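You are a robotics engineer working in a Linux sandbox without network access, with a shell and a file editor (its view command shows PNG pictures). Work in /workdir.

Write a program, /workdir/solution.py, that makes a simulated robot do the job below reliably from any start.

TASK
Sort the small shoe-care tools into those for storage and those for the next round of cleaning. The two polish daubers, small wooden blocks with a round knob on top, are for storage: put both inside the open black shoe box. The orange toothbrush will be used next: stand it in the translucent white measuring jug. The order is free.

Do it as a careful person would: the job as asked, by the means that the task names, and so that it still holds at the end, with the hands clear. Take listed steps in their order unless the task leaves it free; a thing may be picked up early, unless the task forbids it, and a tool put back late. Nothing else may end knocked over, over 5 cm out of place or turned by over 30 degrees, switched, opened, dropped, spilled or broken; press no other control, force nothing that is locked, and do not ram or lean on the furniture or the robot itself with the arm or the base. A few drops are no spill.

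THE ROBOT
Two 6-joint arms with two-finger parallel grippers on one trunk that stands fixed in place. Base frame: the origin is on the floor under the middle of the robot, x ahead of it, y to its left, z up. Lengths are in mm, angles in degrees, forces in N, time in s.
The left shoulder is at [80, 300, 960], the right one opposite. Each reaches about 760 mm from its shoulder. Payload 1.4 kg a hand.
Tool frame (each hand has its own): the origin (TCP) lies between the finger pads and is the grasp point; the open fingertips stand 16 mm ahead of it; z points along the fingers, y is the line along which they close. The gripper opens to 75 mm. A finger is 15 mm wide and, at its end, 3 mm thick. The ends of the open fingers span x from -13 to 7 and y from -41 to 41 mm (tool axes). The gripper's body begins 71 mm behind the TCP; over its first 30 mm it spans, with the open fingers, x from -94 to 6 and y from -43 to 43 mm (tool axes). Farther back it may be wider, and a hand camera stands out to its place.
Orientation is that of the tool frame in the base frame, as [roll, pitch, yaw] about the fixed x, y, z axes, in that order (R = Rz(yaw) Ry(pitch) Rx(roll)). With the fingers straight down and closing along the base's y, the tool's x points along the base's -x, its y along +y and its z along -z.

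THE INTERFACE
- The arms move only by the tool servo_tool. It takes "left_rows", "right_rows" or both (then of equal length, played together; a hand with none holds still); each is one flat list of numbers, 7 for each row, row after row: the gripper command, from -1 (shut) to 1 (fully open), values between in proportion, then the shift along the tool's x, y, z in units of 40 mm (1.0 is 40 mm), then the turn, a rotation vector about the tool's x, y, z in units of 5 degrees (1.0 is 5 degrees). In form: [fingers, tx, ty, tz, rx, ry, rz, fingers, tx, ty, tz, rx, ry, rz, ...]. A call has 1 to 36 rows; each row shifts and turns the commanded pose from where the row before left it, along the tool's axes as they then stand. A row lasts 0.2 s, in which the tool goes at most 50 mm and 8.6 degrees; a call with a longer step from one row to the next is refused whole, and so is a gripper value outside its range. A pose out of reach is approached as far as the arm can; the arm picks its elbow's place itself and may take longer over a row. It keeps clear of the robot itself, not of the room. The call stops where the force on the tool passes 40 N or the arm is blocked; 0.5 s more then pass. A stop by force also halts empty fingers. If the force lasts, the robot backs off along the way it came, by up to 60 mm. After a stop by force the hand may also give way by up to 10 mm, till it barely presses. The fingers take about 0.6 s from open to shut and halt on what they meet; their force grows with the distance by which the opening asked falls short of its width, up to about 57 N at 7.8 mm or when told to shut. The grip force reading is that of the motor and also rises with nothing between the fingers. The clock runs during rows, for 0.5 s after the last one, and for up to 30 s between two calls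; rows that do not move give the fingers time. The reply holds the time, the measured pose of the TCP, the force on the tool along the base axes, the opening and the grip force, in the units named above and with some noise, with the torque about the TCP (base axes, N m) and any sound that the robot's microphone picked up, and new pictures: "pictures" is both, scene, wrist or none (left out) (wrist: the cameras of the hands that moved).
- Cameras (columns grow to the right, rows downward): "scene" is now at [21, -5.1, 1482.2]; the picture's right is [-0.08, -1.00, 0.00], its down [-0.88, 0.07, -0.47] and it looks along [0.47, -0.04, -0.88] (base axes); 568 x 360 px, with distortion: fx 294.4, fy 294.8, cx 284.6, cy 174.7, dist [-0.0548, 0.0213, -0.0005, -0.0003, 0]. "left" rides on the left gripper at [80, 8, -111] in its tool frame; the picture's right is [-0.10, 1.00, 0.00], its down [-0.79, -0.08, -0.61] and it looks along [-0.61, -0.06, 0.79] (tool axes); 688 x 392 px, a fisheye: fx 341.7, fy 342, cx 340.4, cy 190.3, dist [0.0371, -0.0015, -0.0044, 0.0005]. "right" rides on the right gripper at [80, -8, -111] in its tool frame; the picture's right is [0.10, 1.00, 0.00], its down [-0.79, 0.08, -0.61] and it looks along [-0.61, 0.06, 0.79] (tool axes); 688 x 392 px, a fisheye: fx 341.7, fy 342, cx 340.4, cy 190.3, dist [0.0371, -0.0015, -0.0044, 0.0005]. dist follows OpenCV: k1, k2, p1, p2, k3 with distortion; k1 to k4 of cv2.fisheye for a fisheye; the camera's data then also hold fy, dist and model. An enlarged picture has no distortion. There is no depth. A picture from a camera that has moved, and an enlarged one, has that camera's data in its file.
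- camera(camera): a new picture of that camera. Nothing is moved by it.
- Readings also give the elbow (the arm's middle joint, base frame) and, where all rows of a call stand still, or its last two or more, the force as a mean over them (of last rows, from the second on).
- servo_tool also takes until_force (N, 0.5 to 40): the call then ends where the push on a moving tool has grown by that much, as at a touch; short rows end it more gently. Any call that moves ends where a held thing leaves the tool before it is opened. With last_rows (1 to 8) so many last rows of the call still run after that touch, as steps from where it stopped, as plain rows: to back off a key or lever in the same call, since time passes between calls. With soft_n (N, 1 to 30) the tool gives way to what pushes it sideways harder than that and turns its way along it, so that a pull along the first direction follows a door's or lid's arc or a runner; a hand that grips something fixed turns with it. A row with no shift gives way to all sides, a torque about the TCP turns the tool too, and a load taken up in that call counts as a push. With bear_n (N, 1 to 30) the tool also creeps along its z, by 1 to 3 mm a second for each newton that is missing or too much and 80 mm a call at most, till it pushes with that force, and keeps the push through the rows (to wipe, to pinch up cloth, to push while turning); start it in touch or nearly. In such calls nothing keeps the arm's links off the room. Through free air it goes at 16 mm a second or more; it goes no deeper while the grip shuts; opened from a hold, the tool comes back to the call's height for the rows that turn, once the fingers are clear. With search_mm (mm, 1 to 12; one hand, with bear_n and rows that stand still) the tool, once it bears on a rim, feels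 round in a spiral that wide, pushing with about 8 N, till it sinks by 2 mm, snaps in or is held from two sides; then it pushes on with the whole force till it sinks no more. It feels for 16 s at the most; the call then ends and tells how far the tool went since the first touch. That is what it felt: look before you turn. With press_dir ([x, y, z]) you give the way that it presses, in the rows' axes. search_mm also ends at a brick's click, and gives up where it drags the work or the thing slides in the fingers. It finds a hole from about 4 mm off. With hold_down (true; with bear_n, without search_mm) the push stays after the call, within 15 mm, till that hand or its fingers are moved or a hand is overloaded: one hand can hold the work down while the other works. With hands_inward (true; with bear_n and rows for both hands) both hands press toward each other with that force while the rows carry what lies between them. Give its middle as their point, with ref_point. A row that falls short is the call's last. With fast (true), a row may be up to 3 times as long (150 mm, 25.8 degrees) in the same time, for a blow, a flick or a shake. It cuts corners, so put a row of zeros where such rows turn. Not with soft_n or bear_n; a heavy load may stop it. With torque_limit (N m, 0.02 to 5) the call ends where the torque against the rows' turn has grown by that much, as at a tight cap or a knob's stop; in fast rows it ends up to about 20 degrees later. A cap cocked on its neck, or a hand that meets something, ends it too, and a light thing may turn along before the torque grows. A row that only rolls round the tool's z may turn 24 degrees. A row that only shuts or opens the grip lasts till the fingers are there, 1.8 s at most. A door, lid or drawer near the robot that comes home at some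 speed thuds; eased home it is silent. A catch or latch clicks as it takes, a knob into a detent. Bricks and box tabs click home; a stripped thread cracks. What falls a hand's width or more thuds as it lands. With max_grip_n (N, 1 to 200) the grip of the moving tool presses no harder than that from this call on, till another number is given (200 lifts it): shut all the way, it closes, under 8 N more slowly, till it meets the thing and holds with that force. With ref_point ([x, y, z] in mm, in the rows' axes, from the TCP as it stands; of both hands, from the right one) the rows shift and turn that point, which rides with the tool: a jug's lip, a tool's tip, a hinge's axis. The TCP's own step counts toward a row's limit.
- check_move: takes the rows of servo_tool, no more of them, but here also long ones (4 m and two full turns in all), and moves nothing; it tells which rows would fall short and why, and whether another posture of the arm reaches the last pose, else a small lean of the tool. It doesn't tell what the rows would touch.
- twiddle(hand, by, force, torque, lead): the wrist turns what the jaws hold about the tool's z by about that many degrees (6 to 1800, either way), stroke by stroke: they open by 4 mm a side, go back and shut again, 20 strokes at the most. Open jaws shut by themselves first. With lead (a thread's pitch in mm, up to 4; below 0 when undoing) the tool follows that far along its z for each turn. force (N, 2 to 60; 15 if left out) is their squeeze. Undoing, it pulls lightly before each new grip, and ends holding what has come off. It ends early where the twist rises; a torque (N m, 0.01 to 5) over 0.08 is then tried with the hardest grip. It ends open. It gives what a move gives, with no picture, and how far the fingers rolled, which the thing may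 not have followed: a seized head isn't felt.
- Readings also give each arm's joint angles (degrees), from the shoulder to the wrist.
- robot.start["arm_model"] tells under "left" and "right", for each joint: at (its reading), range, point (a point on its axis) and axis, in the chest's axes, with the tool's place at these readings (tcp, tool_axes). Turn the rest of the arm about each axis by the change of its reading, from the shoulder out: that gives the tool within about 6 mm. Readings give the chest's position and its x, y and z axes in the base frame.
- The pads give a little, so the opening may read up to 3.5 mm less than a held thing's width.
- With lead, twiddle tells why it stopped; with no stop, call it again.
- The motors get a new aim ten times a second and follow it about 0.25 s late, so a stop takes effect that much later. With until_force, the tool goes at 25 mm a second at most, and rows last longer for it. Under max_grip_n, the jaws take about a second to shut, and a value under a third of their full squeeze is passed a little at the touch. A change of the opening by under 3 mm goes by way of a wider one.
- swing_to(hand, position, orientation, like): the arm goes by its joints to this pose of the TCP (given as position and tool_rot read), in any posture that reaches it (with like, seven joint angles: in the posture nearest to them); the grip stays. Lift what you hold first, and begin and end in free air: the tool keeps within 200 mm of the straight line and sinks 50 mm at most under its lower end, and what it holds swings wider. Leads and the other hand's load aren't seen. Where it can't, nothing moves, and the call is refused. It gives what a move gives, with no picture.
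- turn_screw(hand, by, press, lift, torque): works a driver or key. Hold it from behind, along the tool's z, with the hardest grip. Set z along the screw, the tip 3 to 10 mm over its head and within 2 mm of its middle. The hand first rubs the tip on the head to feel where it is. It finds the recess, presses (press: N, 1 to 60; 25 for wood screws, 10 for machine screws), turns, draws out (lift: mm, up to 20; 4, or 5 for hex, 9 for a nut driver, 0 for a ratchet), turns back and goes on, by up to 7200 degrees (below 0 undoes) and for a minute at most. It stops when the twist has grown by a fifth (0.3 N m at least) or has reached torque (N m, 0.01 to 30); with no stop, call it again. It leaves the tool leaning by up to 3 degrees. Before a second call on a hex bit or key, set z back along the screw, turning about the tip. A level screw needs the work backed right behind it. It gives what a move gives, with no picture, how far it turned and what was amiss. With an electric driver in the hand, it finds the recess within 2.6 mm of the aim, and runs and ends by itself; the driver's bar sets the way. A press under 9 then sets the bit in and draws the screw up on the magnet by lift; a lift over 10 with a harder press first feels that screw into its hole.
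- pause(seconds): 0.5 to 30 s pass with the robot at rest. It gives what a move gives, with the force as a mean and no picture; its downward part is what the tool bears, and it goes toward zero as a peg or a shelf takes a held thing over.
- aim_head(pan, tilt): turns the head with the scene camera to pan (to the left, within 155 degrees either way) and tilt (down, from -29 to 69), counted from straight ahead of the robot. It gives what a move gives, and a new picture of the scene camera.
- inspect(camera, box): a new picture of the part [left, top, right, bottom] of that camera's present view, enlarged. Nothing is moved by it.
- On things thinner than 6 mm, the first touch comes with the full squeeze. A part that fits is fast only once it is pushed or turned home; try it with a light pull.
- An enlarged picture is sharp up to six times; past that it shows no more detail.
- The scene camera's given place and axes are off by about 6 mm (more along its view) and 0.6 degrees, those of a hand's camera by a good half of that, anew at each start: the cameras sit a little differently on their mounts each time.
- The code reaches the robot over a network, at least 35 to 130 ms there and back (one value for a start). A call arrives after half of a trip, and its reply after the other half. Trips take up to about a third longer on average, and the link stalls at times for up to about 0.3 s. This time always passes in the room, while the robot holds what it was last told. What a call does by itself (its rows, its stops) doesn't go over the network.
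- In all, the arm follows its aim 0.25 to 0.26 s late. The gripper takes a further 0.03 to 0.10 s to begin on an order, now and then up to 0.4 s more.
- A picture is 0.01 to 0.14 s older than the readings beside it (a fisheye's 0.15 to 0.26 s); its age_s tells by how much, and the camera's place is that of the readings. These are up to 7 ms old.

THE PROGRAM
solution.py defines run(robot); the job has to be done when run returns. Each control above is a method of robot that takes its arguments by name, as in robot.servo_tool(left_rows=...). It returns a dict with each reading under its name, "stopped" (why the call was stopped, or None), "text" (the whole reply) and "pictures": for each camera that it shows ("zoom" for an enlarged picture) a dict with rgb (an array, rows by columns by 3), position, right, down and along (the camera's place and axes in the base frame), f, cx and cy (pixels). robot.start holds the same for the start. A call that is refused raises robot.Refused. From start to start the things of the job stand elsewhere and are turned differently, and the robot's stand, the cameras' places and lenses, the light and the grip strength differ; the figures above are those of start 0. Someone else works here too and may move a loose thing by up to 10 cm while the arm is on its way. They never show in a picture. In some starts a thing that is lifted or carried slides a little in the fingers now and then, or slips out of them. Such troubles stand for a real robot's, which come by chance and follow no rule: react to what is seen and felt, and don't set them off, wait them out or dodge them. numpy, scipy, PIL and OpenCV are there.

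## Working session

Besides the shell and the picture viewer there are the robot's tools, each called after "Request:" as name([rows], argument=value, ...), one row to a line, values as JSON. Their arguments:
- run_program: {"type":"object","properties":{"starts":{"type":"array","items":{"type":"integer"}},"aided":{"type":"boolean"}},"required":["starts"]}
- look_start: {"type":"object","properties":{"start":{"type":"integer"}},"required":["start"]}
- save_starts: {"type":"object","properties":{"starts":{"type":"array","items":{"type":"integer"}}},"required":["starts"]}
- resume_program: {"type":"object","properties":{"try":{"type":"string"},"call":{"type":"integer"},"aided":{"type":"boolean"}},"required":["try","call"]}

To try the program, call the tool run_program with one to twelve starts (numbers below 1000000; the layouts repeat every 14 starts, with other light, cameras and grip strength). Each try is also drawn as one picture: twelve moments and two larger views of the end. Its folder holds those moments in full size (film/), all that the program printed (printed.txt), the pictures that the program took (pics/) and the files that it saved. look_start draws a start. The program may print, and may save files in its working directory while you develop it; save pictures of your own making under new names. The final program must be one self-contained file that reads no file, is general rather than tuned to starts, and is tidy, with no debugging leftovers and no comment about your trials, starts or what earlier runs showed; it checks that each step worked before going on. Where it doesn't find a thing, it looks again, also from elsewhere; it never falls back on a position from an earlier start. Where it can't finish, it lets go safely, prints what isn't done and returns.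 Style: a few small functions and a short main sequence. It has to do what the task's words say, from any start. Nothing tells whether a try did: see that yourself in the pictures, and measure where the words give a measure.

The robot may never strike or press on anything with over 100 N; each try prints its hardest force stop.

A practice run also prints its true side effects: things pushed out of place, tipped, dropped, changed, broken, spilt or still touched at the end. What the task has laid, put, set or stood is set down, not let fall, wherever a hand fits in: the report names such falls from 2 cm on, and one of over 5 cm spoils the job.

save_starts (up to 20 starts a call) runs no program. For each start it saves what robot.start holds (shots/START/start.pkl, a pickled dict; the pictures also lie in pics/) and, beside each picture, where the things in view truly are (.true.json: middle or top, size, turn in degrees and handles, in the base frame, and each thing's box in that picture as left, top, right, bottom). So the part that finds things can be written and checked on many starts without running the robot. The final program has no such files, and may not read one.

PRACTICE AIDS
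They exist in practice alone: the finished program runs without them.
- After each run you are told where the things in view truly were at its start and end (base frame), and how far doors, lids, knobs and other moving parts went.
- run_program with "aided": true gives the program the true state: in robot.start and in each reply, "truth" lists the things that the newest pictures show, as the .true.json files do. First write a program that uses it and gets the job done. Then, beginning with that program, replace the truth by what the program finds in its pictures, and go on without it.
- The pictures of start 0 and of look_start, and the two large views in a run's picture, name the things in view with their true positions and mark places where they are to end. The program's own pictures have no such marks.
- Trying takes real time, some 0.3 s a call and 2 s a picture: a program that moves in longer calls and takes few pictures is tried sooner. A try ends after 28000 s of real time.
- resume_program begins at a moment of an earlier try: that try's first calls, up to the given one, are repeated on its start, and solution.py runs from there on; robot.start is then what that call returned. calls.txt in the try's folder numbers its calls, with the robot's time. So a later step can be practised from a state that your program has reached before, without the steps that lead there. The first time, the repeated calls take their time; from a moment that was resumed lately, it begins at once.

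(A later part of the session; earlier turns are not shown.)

View /workdir/dev/v.png

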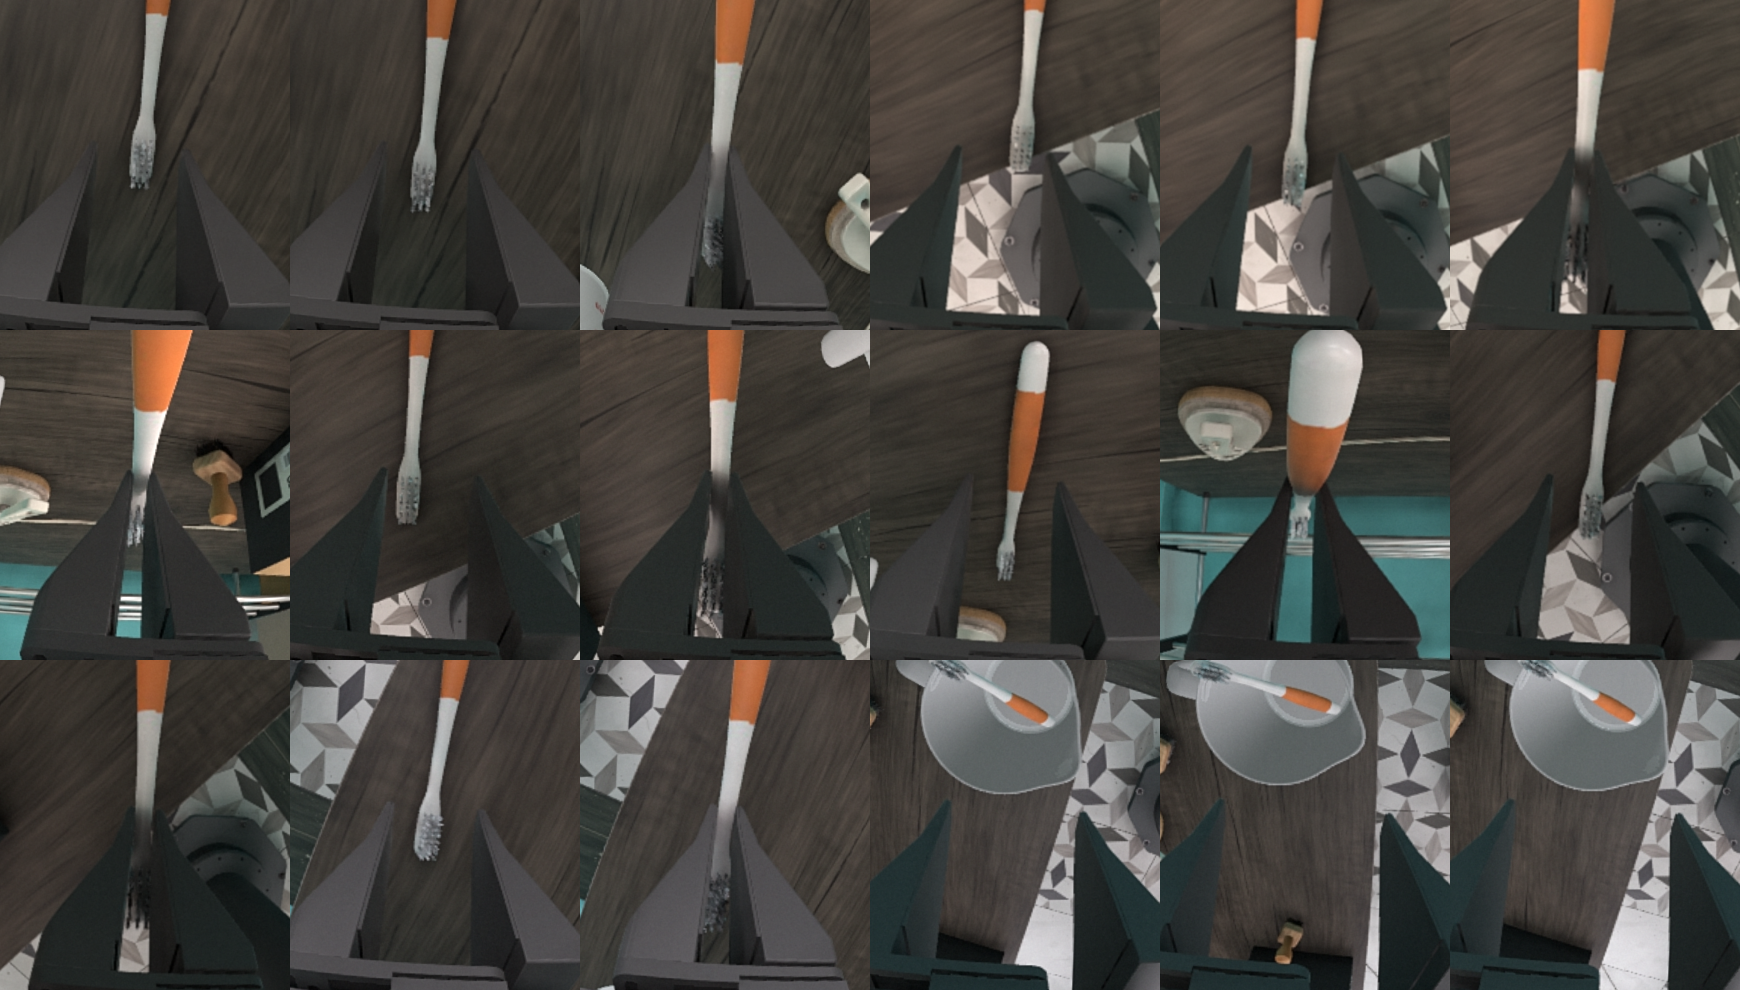

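Request:
run_program(starts=[126,127,128,129,130,131,132,133,134,135,136,137])

```text
start 126: the program crashed; ended at 223 s after 110 calls; force stops 0; side effects: none; picture: runs/014_start126/film.png
truly, at the start (base frame, mm): black polish dauber middle [464.0, -1.0, 790.0], turned -83.0 degrees; shoe box middle [584.0, 243.0, 808.0], turned -79.0 degrees; brown polish dauber middle [686.0, 21.0, 790.0], turned 33.0 degrees; toothbrush middle [518.0, -98.0, 758.0], turned 29.0 degrees; measuring jug middle [553.0, -283.0, 822.0], turned 172.0 degrees; box lid middle [560.0, 620.0, 768.0], turned -90.0 degrees; wooden shoe brush middle [765.0, -335.0, 767.0], turned -32.0 degrees; front box flap middle [730.0, 485.0, 954.0], turned to 0.1 degrees (shut -245.0, open 0.0); scrubber handle middle [761.0, -171.0, 803.0], turned to 14.9 degrees (shut 0.0, open 80.0); white scrubber middle [828.0, -205.0, 778.0], turned -27.0 degrees
truly, at the end (base frame, mm): black polish dauber middle [579.0, 237.0, 794.0], turned -2.0 degrees; shoe box middle [584.0, 243.0, 808.0], turned -79.0 degrees; brown polish dauber middle [628.0, 151.0, 794.0], turned -31.0 degrees; toothbrush middle [579.0, -278.0, 833.0], turned -19.0 degrees; measuring jug middle [553.0, -283.0, 822.0], turned 172.0 degrees; front box flap middle [730.0, 485.0, 954.0], turned to 0.1 degrees (shut -245.0, open 0.0)
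truly, parts that move: front box flap turns from -245 (shut) to 0 (open) degrees: 0.1 at the start, 0.1 to 0.1 on the way, 0.1 at the end; scrubber handle turns from 0 (shut) to 80 (open) degrees: 14.9 at the start, 14.9 to 14.9 on the way, 14.9 at the end; right box flap turns from -255 (shut) to 0 (open) degrees: 0.1 at the start, 0.1 to 0.1 on the way, 0.1 at the end
ld27 ld18 rt*19 rt24 Traceback (most recent call last):
  File "<frozen runpy>", line 203, in _run_module_as_main
  File "<frozen runpy>", line 88, in _run_code
  File "solution.py", line 1109, in run
    scene = survey(head, hands, missed)
  File "solution.py", line 1136, in g
    out = f(*a, **k)
  File "solution.py", line 973, in survey
    if len(scene.tools) < sum(WANTED.values()) and (lookout := plan_lookout(scene, spot)):
                                                               ~~~~~~~~~~~~^^^^^^^^^^^^^
  File "solution.py", line 1136, in g
    out = f(*a, **k)
  File "solution.py", line 799, in plan_lookout
    steep = np.where(ease(scene, scene.box, hand, tools) > AMPLE, rays[:, 2] / norm(rays), 0)
                     ~~~~^^^^^^^^^^^^^^^^^^^^^^^^^^^^^^^
  File "solution.py", line 587, in ease
    return np.minimum(clearance(scene, thing, hand, tools, grip), solve_arm(hand, tools)[1] + 12)
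                      ~~~~~~~~~^^^^^^^^^^^^^^^^^^^^^^^^^^^^^^^^^
  File "solution.py", line 576, in clearance
    centres, radii = arm_balls(hand, tools, thing.kind.gaps[0])
                                            ~~~~~~~~~~~~~~~^^^
IndexError: tuple index out of range

start 127: the program ran to its end; ended at 169 s after 91 calls; force stops 0; side effects: none; picture: runs/014_start127/film.png
truly, at the start (base frame, mm): black polish dauber middle [475.0, 112.0, 790.0], turned -171.0 degrees; shoe box middle [528.0, 371.0, 808.0], turned 80.0 degrees; brown polish dauber middle [626.0, 121.0, 790.0], turned -107.0 degrees; toothbrush middle [528.0, -21.0, 758.0], turned -174.0 degrees; measuring jug middle [540.0, -249.0, 822.0], turned 179.0 degrees; wooden shoe brush middle [765.0, -235.0, 767.0], turned -32.0 degrees; scrubber handle middle [761.0, -71.0, 803.0], turned to 14.9 degrees (shut 0.0, open 80.0); front box flap middle [730.0, 585.0, 954.0], turned to 0.1 degrees (shut -245.0, open 0.0)
truly, at the end (base frame, mm): black polish dauber middle [522.0, 404.0, 794.0], turned 139.0 degrees; shoe box middle [528.0, 371.0, 808.0], turned 80.0 degrees; brown polish dauber middle [532.0, 339.0, 794.0], turned 154.0 degrees; toothbrush middle [564.0, -263.0, 840.0], turned -58.0 degrees; measuring jug middle [540.0, -249.0, 822.0], turned 179.0 degrees; front box flap middle [730.0, 585.0, 954.0], turned to 0.1 degrees (shut -245.0, open 0.0)
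truly, parts that move: scrubber handle turns from 0 (shut) to 80 (open) degrees: 14.9 at the start, 14.9 to 14.9 on the way, 14.9 at the end; front box flap turns from -245 (shut) to 0 (open) degrees: 0.1 at the start, 0.1 to 0.1 on the way, 0.1 at the end; right box flap turns from -255 (shut) to 0 (open) degrees: 0.1 at the start, 0.1 to 0.1 on the way, 0.1 at the end
ld25 ld27 rt15 Done: both daubers are in the box and the toothbrush stands in the jug.

start 128: the program ran to its end; ended at 167 s after 88 calls; force stops 0; side effects: none; picture: runs/014_start128/film.png
truly, at the start (base frame, mm): black polish dauber middle [501.0, 69.0, 790.0], turned 166.0 degrees; shoe box middle [593.0, 280.0, 808.0], turned 80.0 degrees; brown polish dauber middle [705.0, -9.0, 790.0], turned -170.0 degrees; toothbrush middle [586.0, -97.0, 758.0], turned 162.0 degrees; measuring jug middle [523.0, -284.0, 822.0], turned 141.0 degrees; wooden shoe brush middle [765.0, -285.0, 767.0], turned -32.0 degrees; front box flap middle [730.0, 535.0, 954.0], turned to 0.1 degrees (shut -245.0, open 0.0); scrubber handle middle [761.0, -121.0, 803.0], turned to 14.9 degrees (shut 0.0, open 80.0); box lid middle [560.0, 670.0, 768.0], turned -90.0 degrees
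truly, at the end (base frame, mm): black polish dauber middle [565.0, 237.0, 794.0], turned -145.0 degrees; shoe box middle [593.0, 280.0, 808.0], turned 80.0 degrees; brown polish dauber middle [619.0, 297.0, 794.0], turned -82.0 degrees; toothbrush middle [542.0, -308.0, 840.0], turned -68.0 degrees; measuring jug middle [523.0, -284.0, 822.0], turned 141.0 degrees; front box flap middle [730.0, 535.0, 954.0], turned to 0.1 degrees (shut -245.0, open 0.0)
truly, parts that move: front box flap turns from -245 (shut) to 0 (open) degrees: 0.1 at the start, 0.1 to 0.1 on the way, 0.1 at the end; scrubber handle turns from 0 (shut) to 80 (open) degrees: 14.9 at the start, 14.9 to 14.9 on the way, 14.9 at the end; right box flap turns from -255 (shut) to 0 (open) degrees: 0.1 at the start, 0.1 to 0.1 on the way, 0.1 at the end
ld26 ld15 rt15 Done: both daubers are in the box and the toothbrush stands in the jug.

start 129: the program ran to its end; ended at 212 s after 117 calls; force stops 0; side effects: none; picture: runs/014_start129/film.png
truly, at the start (base frame, mm): black polish dauber middle [560.0, 116.0, 790.0], turned -59.0 degrees; shoe box middle [565.0, 282.0, 808.0], turned -1.0 degrees; brown polish dauber middle [664.0, 122.0, 790.0], turned -35.0 degrees; toothbrush middle [615.0, -18.0, 758.0], turned 1.0 degrees; measuring jug middle [481.0, -236.0, 822.0], turned 126.0 degrees; wooden shoe brush middle [715.0, -235.0, 767.0], turned -32.0 degrees; scrubber handle middle [711.0, -71.0, 803.0], turned to 14.9 degrees (shut 0.0, open 80.0); front box flap middle [680.0, 585.0, 954.0], turned to 0.1 degrees (shut -245.0, open 0.0); white scrubber middle [778.0, -105.0, 778.0], turned -27.0 degrees; scrubber pad middle [771.0, -101.0, 759.0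]; box lid middle [510.0, 720.0, 768.0], turned -90.0 degrees
truly, at the end (base frame, mm): black polish dauber middle [498.0, 290.0, 794.0], turned -87.0 degrees; shoe box middle [565.0, 282.0, 808.0], turned -1.0 degrees; brown polish dauber middle [626.0, 302.0, 794.0], turned -50.0 degrees; toothbrush middle [506.0, -255.0, 840.0], turned -4.0 degrees; measuring jug middle [482.0, -236.0, 822.0], turned 126.0 degrees; front box flap middle [680.0, 585.0, 954.0], turned to 0.1 degrees (shut -245.0, open 0.0)
truly, parts that move: scrubber handle turns from 0 (shut) to 80 (open) degrees: 14.9 at the start, 14.9 to 14.9 on the way, 14.9 at the end; front box flap turns from -245 (shut) to 0 (open) degrees: 0.1 at the start, 0.1 to 0.1 on the way, 0.1 at the end; right box flap turns from -255 (shut) to 0 (open) degrees: 0.1 at the start, 0.1 to 0.1 on the way, 0.1 at the end
ld23 ld24 lt*19 rt22 Done: both daubers are in the box and the toothbrush stands in the jug.

start 130: the program ran to its end; ended at 183 s after 90 calls; force stops 0; side effects: none; picture: runs/014_start130/film.png
truly, at the start (base frame, mm): black polish dauber middle [471.0, 78.0, 790.0], turned 126.0 degrees; shoe box middle [473.0, 325.0, 808.0], turned -94.0 degrees; brown polish dauber middle [637.0, 167.0, 790.0], turned -88.0 degrees; toothbrush middle [470.0, -29.0, 758.0], turned 153.0 degrees; measuring jug middle [470.0, -252.0, 822.0], turned 13.0 degrees; front box flap middle [680.0, 535.0, 954.0], turned to 0.1 degrees (shut -245.0, open 0.0); box lid middle [510.0, 670.0, 768.0], turned -90.0 degrees; wooden shoe brush middle [715.0, -285.0, 767.0], turned -32.0 degrees
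truly, at the end (base frame, mm): black polish dauber middle [476.0, 299.0, 794.0], turned 143.0 degrees; shoe box middle [473.0, 325.0, 808.0], turned -94.0 degrees; brown polish dauber middle [473.0, 364.0, 794.0], turned -35.0 degrees; toothbrush middle [458.0, -260.0, 835.0], turned -81.0 degrees; measuring jug middle [470.0, -252.0, 822.0], turned 13.0 degrees; front box flap middle [680.0, 535.0, 954.0], turned to 0.1 degrees (shut -245.0, open 0.0)
truly, parts that move: front box flap turns from -245 (shut) to 0 (open) degrees: 0.1 at the start, 0.1 to 0.1 on the way, 0.1 at the end; scrubber handle turns from 0 (shut) to 80 (open) degrees: 14.9 at the start, 14.9 to 14.9 on the way, 14.9 at the end; right box flap turns from -255 (shut) to 0 (open) degrees: 0.1 at the start, 0.1 to 0.1 on the way, 0.1 at the end
ld22 ld27 rt25 Done: both daubers are in the box and the toothbrush stands in the jug.

start 131: the program ran to its end; ended at 220 s after 108 calls; force stops 0; side effects: none; picture: runs/014_start131/film.png
truly, at the start (base frame, mm): black polish dauber middle [534.0, 20.0, 790.0], turned -6.0 degrees; shoe box middle [592.0, 226.0, 808.0], turned -6.0 degrees; brown polish dauber middle [695.0, 71.0, 790.0], turned 52.0 degrees; toothbrush middle [516.0, -33.0, 758.0], turned 6.0 degrees; measuring jug middle [566.0, -191.0, 822.0], turned 65.0 degrees; wooden shoe brush middle [765.0, -285.0, 767.0], turned -32.0 degrees; front box flap middle [730.0, 535.0, 954.0], turned to 0.1 degrees (shut -245.0, open 0.0); box lid middle [560.0, 670.0, 768.0], turned -90.0 degrees; scrubber handle middle [761.0, -121.0, 803.0], turned to 14.9 degrees (shut 0.0, open 80.0)
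truly, at the end (base frame, mm): black polish dauber middle [619.0, 230.0, 794.0], turned 10.0 degrees; shoe box middle [592.0, 226.0, 808.0], turned -6.0 degrees; brown polish dauber middle [703.0, 215.0, 794.0], turned 17.0 degrees; toothbrush middle [567.0, -192.0, 839.0], turned 61.0 degrees; measuring jug middle [565.0, -191.0, 822.0], turned 66.0 degrees; front box flap middle [730.0, 535.0, 954.0], turned to 0.1 degrees (shut -245.0, open 0.0)
truly, parts that move: front box flap turns from -245 (shut) to 0 (open) degrees: 0.1 at the start, 0.1 to 0.1 on the way, 0.1 at the end; scrubber handle turns from 0 (shut) to 80 (open) degrees: 14.9 at the start, 14.9 to 14.9 on the way, 14.9 at the end; right box flap turns from -255 (shut) to 0 (open) degrees: 0.1 at the start, 0.1 to 0.1 on the way, 0.1 at the end
ld26 rt*15 rt20 ld13 Done: both daubers are in the box and the toothbrush stands in the jug.

start 132: the program ran to its end; ended at 286 s after 136 calls; force stops 0; side effects: none; picture: runs/014_start132/film.png
truly, at the start (base frame, mm): black polish dauber middle [444.0, 24.0, 790.0], turned -87.0 degrees; shoe box middle [567.0, 227.0, 808.0], turned 89.0 degrees; brown polish dauber middle [651.0, 26.0, 790.0], turned 21.0 degrees; toothbrush middle [560.0, -90.0, 758.0], turned -19.0 degrees; measuring jug middle [521.0, -251.0, 822.0], turned 33.0 degrees; wooden shoe brush middle [715.0, -335.0, 767.0], turned -32.0 degrees; front box flap middle [680.0, 485.0, 954.0], turned to 0.1 degrees (shut -245.0, open 0.0); scrubber handle middle [711.0, -171.0, 803.0], turned to 14.9 degrees (shut 0.0, open 80.0); box lid middle [510.0, 620.0, 768.0], turned -90.0 degrees; white scrubber middle [778.0, -205.0, 778.0], turned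 -27.0 degrees; scrubber pad middle [771.0, -201.0, 759.0]
truly, at the end (base frame, mm): black polish dauber middle [557.0, 229.0, 794.0], turned 92.0 degrees; shoe box middle [567.0, 227.0, 808.0], turned 89.0 degrees; brown polish dauber middle [558.0, 143.0, 794.0], turned -139.0 degrees; toothbrush middle [519.0, -253.0, 838.0], turned 37.0 degrees; measuring jug middle [521.0, -251.0, 822.0], turned 33.0 degrees; front box flap middle [680.0, 485.0, 954.0], turned to 0.1 degrees (shut -245.0, open 0.0); box lid middle [510.0, 620.0, 768.0], turned -90.0 degrees
truly, parts that move: front box flap turns from -245 (shut) to 0 (open) degrees: 0.1 at the start, 0.1 to 0.1 on the way, 0.1 at the end; scrubber handle turns from 0 (shut) to 80 (open) degrees: 14.9 at the start, 14.9 to 14.9 on the way, 14.9 at the end; right box flap turns from -255 (shut) to 0 (open) degrees: 0.1 at the start, 0.1 to 0.1 on the way, 0.1 at the end
ld27 rt*20 rt23 rd*12 ld26 Done: both daubers are in the box and the toothbrush stands in the jug.

start 133: the program ran to its end; ended at 231 s after 117 calls; force stops 0; side effects: none; picture: runs/014_start133/film.png
truly, at the start (base frame, mm): black polish dauber middle [624.0, -47.0, 790.0], turned -54.0 degrees; shoe box middle [610.0, 240.0, 808.0], turned -90.0 degrees; brown polish dauber middle [683.0, 44.0, 790.0], turned 102.0 degrees; toothbrush middle [526.0, -87.0, 758.0], turned -73.0 degrees; measuring jug middle [581.0, -378.0, 822.0], turned -21.0 degrees; box lid middle [610.0, 620.0, 768.0], turned -90.0 degrees; front box flap middle [780.0, 485.0, 954.0], turned to 0.1 degrees (shut -245.0, open 0.0); wooden shoe brush middle [815.0, -335.0, 767.0], turned -32.0 degrees; scrubber handle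 middle [811.0, -171.0, 803.0], turned to 14.9 degrees (shut 0.0, open 80.0)
truly, at the end (base frame, mm): black polish dauber middle [636.0, 168.0, 794.0], turned -87.0 degrees; shoe box middle [610.0, 240.0, 808.0], turned -90.0 degrees; brown polish dauber middle [636.0, 291.0, 794.0], turned 138.0 degrees; toothbrush middle [585.0, -368.0, 840.0], turned 36.0 degrees; measuring jug middle [581.0, -378.0, 822.0], turned -21.0 degrees
truly, parts that move: front box flap turns from -245 (shut) to 0 (open) degrees: 0.1 at the start, 0.1 to 0.1 on the way, 0.1 at the end; scrubber handle turns from 0 (shut) to 80 (open) degrees: 14.9 at the start, 14.9 to 14.9 on the way, 14.9 at the end; right box flap turns from -255 (shut) to 0 (open) degrees: 0.1 at the start, 0.1 to 0.1 on the way, 0.1 at the end
ld25 rt22 rd*3   sight [-14, 5, 17] 0.56
ld20 Done: both daubers are in the box and the toothbrush stands in the jug.

start 134: the program crashed; ended at 245 s after 122 calls; force stops 0; side effects: none; picture: runs/014_start134/film.png
truly, at the start (base frame, mm): black polish dauber middle [644.0, -36.0, 790.0], turned 156.0 degrees; shoe box middle [512.0, 261.0, 808.0], turned -91.0 degrees; brown polish dauber middle [664.0, 31.0, 790.0], turned 67.0 degrees; toothbrush middle [512.0, -102.0, 758.0], turned 26.0 degrees; measuring jug middle [518.0, -357.0, 822.0], turned -43.0 degrees; box lid middle [560.0, 620.0, 768.0], turned -90.0 degrees; front box flap middle [730.0, 485.0, 954.0], turned to 0.1 degrees (shut -245.0, open 0.0); wooden shoe brush middle [765.0, -335.0, 767.0], turned -32.0 degrees; scrubber handle middle [761.0, -171.0, 803.0], turned to 14.9 degrees (shut 0.0, open 80.0)
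truly, at the end (base frame, mm): black polish dauber middle [527.0, 299.0, 794.0], turned -110.0 degrees; shoe box middle [512.0, 261.0, 808.0], turned -91.0 degrees; brown polish dauber middle [524.0, 204.0, 794.0], turned -14.0 degrees; toothbrush middle [498.0, -351.0, 833.0], turned 171.0 degrees; measuring jug middle [518.0, -357.0, 822.0], turned -43.0 degrees; front box flap middle [730.0, 485.0, 954.0], turned to 0.1 degrees (shut -245.0, open 0.0)
truly, parts that move: front box flap turns from -245 (shut) to 0 (open) degrees: 0.1 at the start, 0.1 to 0.1 on the way, 0.1 at the end; scrubber handle turns from 0 (shut) to 80 (open) degrees: 14.9 at the start, 14.9 to 14.9 on the way, 14.9 at the end; right box flap turns from -255 (shut) to 0 (open) degrees: 0.1 at the start, 0.1 to 0.1 on the way, 0.1 at the end
ld15 ld24 rt*25 rt25 Traceback (most recent call last):
  File "<frozen runpy>", line 203, in _run_module_as_main
  File "<frozen runpy>", line 88, in _run_code
  File "solution.py", line 1109, in run
    scene = survey(head, hands, missed)
  File "solution.py", line 1136, in g
    out = f(*a, **k)
  File "solution.py", line 973, in survey
    if len(scene.tools) < sum(WANTED.values()) and (lookout := plan_lookout(scene, spot)):
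                                                               ~~~~~~~~~~~~^^^^^^^^^^^^^
  File "solution.py", line 1136, in g
    out = f(*a, **k)
  File "solution.py", line 799, in plan_lookout
    steep = np.where(ease(scene, scene.box, hand, tools) > AMPLE, rays[:, 2] / norm(rays), 0)
                     ~~~~^^^^^^^^^^^^^^^^^^^^^^^^^^^^^^^
  File "solution.py", line 587, in ease
    return np.minimum(clearance(scene, thing, hand, tools, grip), solve_arm(hand, tools)[1] + 12)
                      ~~~~~~~~~^^^^^^^^^^^^^^^^^^^^^^^^^^^^^^^^^
  File "solution.py", line 576, in clearance
    centres, radii = arm_balls(hand, tools, thing.kind.gaps[0])
                                            ~~~~~~~~~~~~~~~^^^
IndexError: tuple index out of range

start 135: the program ran to its end; ended at 173 s after 94 calls; force stops 0; side effects: none; picture: runs/014_start135/film.png
truly, at the start (base frame, mm): black polish dauber middle [571.0, -10.0, 790.0], turned -91.0 degrees; shoe box middle [530.0, 310.0, 808.0], turned -76.0 degrees; brown polish dauber middle [646.0, 7.0, 790.0], turned 162.0 degrees; toothbrush middle [518.0, 19.0, 758.0], turned -91.0 degrees; measuring jug middle [524.0, -312.0, 822.0], turned -83.0 degrees; wooden shoe brush middle [715.0, -285.0, 767.0], turned -32.0 degrees; scrubber handle middle [711.0, -121.0, 803.0], turned to 14.9 degrees (shut 0.0, open 80.0); front box flap middle [680.0, 535.0, 954.0], turned to 0.1 degrees (shut -245.0, open 0.0); box lid middle [510.0, 670.0, 768.0], turned -90.0 degrees; white scrubber middle [778.0, -155.0, 778.0], turned -27.0 degrees; scrubber pad middle [771.0, -151.0, 759.0]; charging lead plug middle [795.0, 331.0, 753.0], turned 165.0 degrees
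truly, at the end (base frame, mm): black polish dauber middle [520.0, 354.0, 794.0], turned 43.0 degrees; shoe box middle [530.0, 310.0, 808.0], turned -76.0 degrees; brown polish dauber middle [546.0, 255.0, 794.0], turned 102.0 degrees; toothbrush middle [533.0, -311.0, 840.0], turned -59.0 degrees; measuring jug middle [524.0, -312.0, 822.0], turned -83.0 degrees; front box flap middle [680.0, 535.0, 954.0], turned to 0.1 degrees (shut -245.0, open 0.0)
truly, parts that move: scrubber handle turns from 0 (shut) to 80 (open) degrees: 14.9 at the start, 14.9 to 14.9 on the way, 14.9 at the end; front box flap turns from -245 (shut) to 0 (open) degrees: 0.1 at the start, 0.1 to 0.1 on the way, 0.1 at the end; right box flap turns from -255 (shut) to 0 (open) degrees: 0.1 at the start, 0.1 to 0.1 on the way, 0.1 at the end
ld20 ld26 rt23 Done: both daubers are in the box and the toothbrush stands in the jug.

start 136: the program ran to its end; ended at 279 s after 144 calls; force stops 0; side effects: none; picture: runs/014_start136/film.png
truly, at the start (base frame, mm): black polish dauber middle [579.0, 125.0, 790.0], turned -84.0 degrees; shoe box middle [560.0, 340.0, 808.0], turned -90.0 degrees; brown polish dauber middle [701.0, 137.0, 790.0], turned -11.0 degrees; toothbrush middle [561.0, 41.0, 758.0], turned -1.0 degrees; measuring jug middle [640.0, -79.0, 822.0], turned 3.0 degrees; wooden shoe brush middle [765.0, -235.0, 767.0], turned -32.0 degrees; scrubber handle middle [761.0, -71.0, 803.0], turned to 14.9 degrees (shut 0.0, open 80.0); front box flap middle [730.0, 585.0, 954.0], turned to 0.1 degrees (shut -245.0, open 0.0)
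truly, at the end (base frame, mm): black polish dauber middle [567.0, 382.0, 794.0], turned -61.0 degrees; shoe box middle [560.0, 340.0, 808.0], turned -90.0 degrees; brown polish dauber middle [588.0, 236.0, 794.0], turned -107.0 degrees; toothbrush middle [639.0, -69.0, 839.0], turned 55.0 degrees; measuring jug middle [642.0, -78.0, 822.0], turned 3.0 degrees; front box flap middle [730.0, 585.0, 954.0], turned to 0.1 degrees (shut -245.0, open 0.0)
truly, parts that move: scrubber handle turns from 0 (shut) to 80 (open) degrees: 14.9 at the start, 14.8 to 14.9 on the way, 14.8 at the end; front box flap turns from -245 (shut) to 0 (open) degrees: 0.1 at the start, 0.1 to 0.1 on the way, 0.1 at the end; right box flap turns from -255 (shut) to 0 (open) degrees: 0.1 at the start, 0.1 to 0.1 on the way, 0.1 at the end
ld21   sight [-4, -4, 1] 0.60
rt*23 rt25   sight [-1, -52, -4] 0.95
  take False gap 0.0
rt20 ld14 Done: both daubers are in the box and the toothbrush stands in the jug.

start 137: the program crashed; ended at 179 s after 95 calls; force stops 0; side effects: none; picture: runs/014_start137/film.png
truly, at the start (base frame, mm): black polish dauber middle [566.0, 12.0, 790.0], turned -155.0 degrees; shoe box middle [557.0, 267.0, 808.0], turned 67.0 degrees; brown polish dauber middle [649.0, -25.0, 790.0], turned -19.0 degrees; toothbrush middle [628.0, -101.0, 758.0], turned -166.0 degrees; measuring jug middle [558.0, -351.0, 822.0], turned -123.0 degrees; box lid middle [560.0, 620.0, 768.0], turned -90.0 degrees; front box flap middle [730.0, 485.0, 954.0], turned to 0.1 degrees (shut -245.0, open 0.0); wooden shoe brush middle [765.0, -335.0, 767.0], turned -32.0 degrees; scrubber handle middle [761.0, -171.0, 803.0], turned to 14.9 degrees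 (shut 0.0, open 80.0); white scrubber middle [828.0, -205.0, 778.0], turned -27.0 degrees
truly, at the end (base frame, mm): black polish dauber middle [554.0, 200.0, 794.0], turned 115.0 degrees; shoe box middle [557.0, 267.0, 808.0], turned 67.0 degrees; brown polish dauber middle [584.0, 309.0, 794.0], turned 47.0 degrees; toothbrush middle [570.0, -328.0, 833.0], turned 56.0 degrees; measuring jug middle [558.0, -351.0, 822.0], turned -122.0 degrees; front box flap middle [730.0, 485.0, 954.0], turned to 0.1 degrees (shut -245.0, open 0.0)
truly, parts that move: front box flap turns from -245 (shut) to 0 (open) degrees: 0.1 at the start, 0.1 to 0.1 on the way, 0.1 at the end; scrubber handle turns from 0 (shut) to 80 (open) degrees: 14.9 at the start, 14.9 to 14.9 on the way, 14.9 at the end; right box flap turns from -255 (shut) to 0 (open) degrees: 0.1 at the start, 0.1 to 0.1 on the way, 0.1 at the end
ld17 ld26 rt15 Traceback (most recent call last):
  File "<frozen runpy>", line 203, in _run_module_as_main
  File "<frozen runpy>", line 88, in _run_code
  File "solution.py", line 1109, in run
    scene = survey(head, hands, missed)
  File "solution.py", line 1136, in g
    out = f(*a, **k)
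  File "solution.py", line 973, in survey
    if len(scene.tools) < sum(WANTED.values()) and (lookout := plan_lookout(scene, spot)):
                                                               ~~~~~~~~~~~~^^^^^^^^^^^^^
  File "solution.py", line 1136, in g
    out = f(*a, **k)
  File "solution.py", line 799, in plan_lookout
    steep = np.where(ease(scene, scene.box, hand, tools) > AMPLE, rays[:, 2] / norm(rays), 0)
                     ~~~~^^^^^^^^^^^^^^^^^^^^^^^^^^^^^^^
  File "solution.py", line 587, in ease
    return np.minimum(clearance(scene, thing, hand, tools, grip), solve_arm(hand, tools)[1] + 12)
                      ~~~~~~~~~^^^^^^^^^^^^^^^^^^^^^^^^^^^^^^^^^
  File "solution.py", line 576, in clearance
    centres, radii = arm_balls(hand, tools, thing.kind.gaps[0])
                                            ~~~~~~~~~~~~~~~^^^
IndexError: tuple index out of range
```

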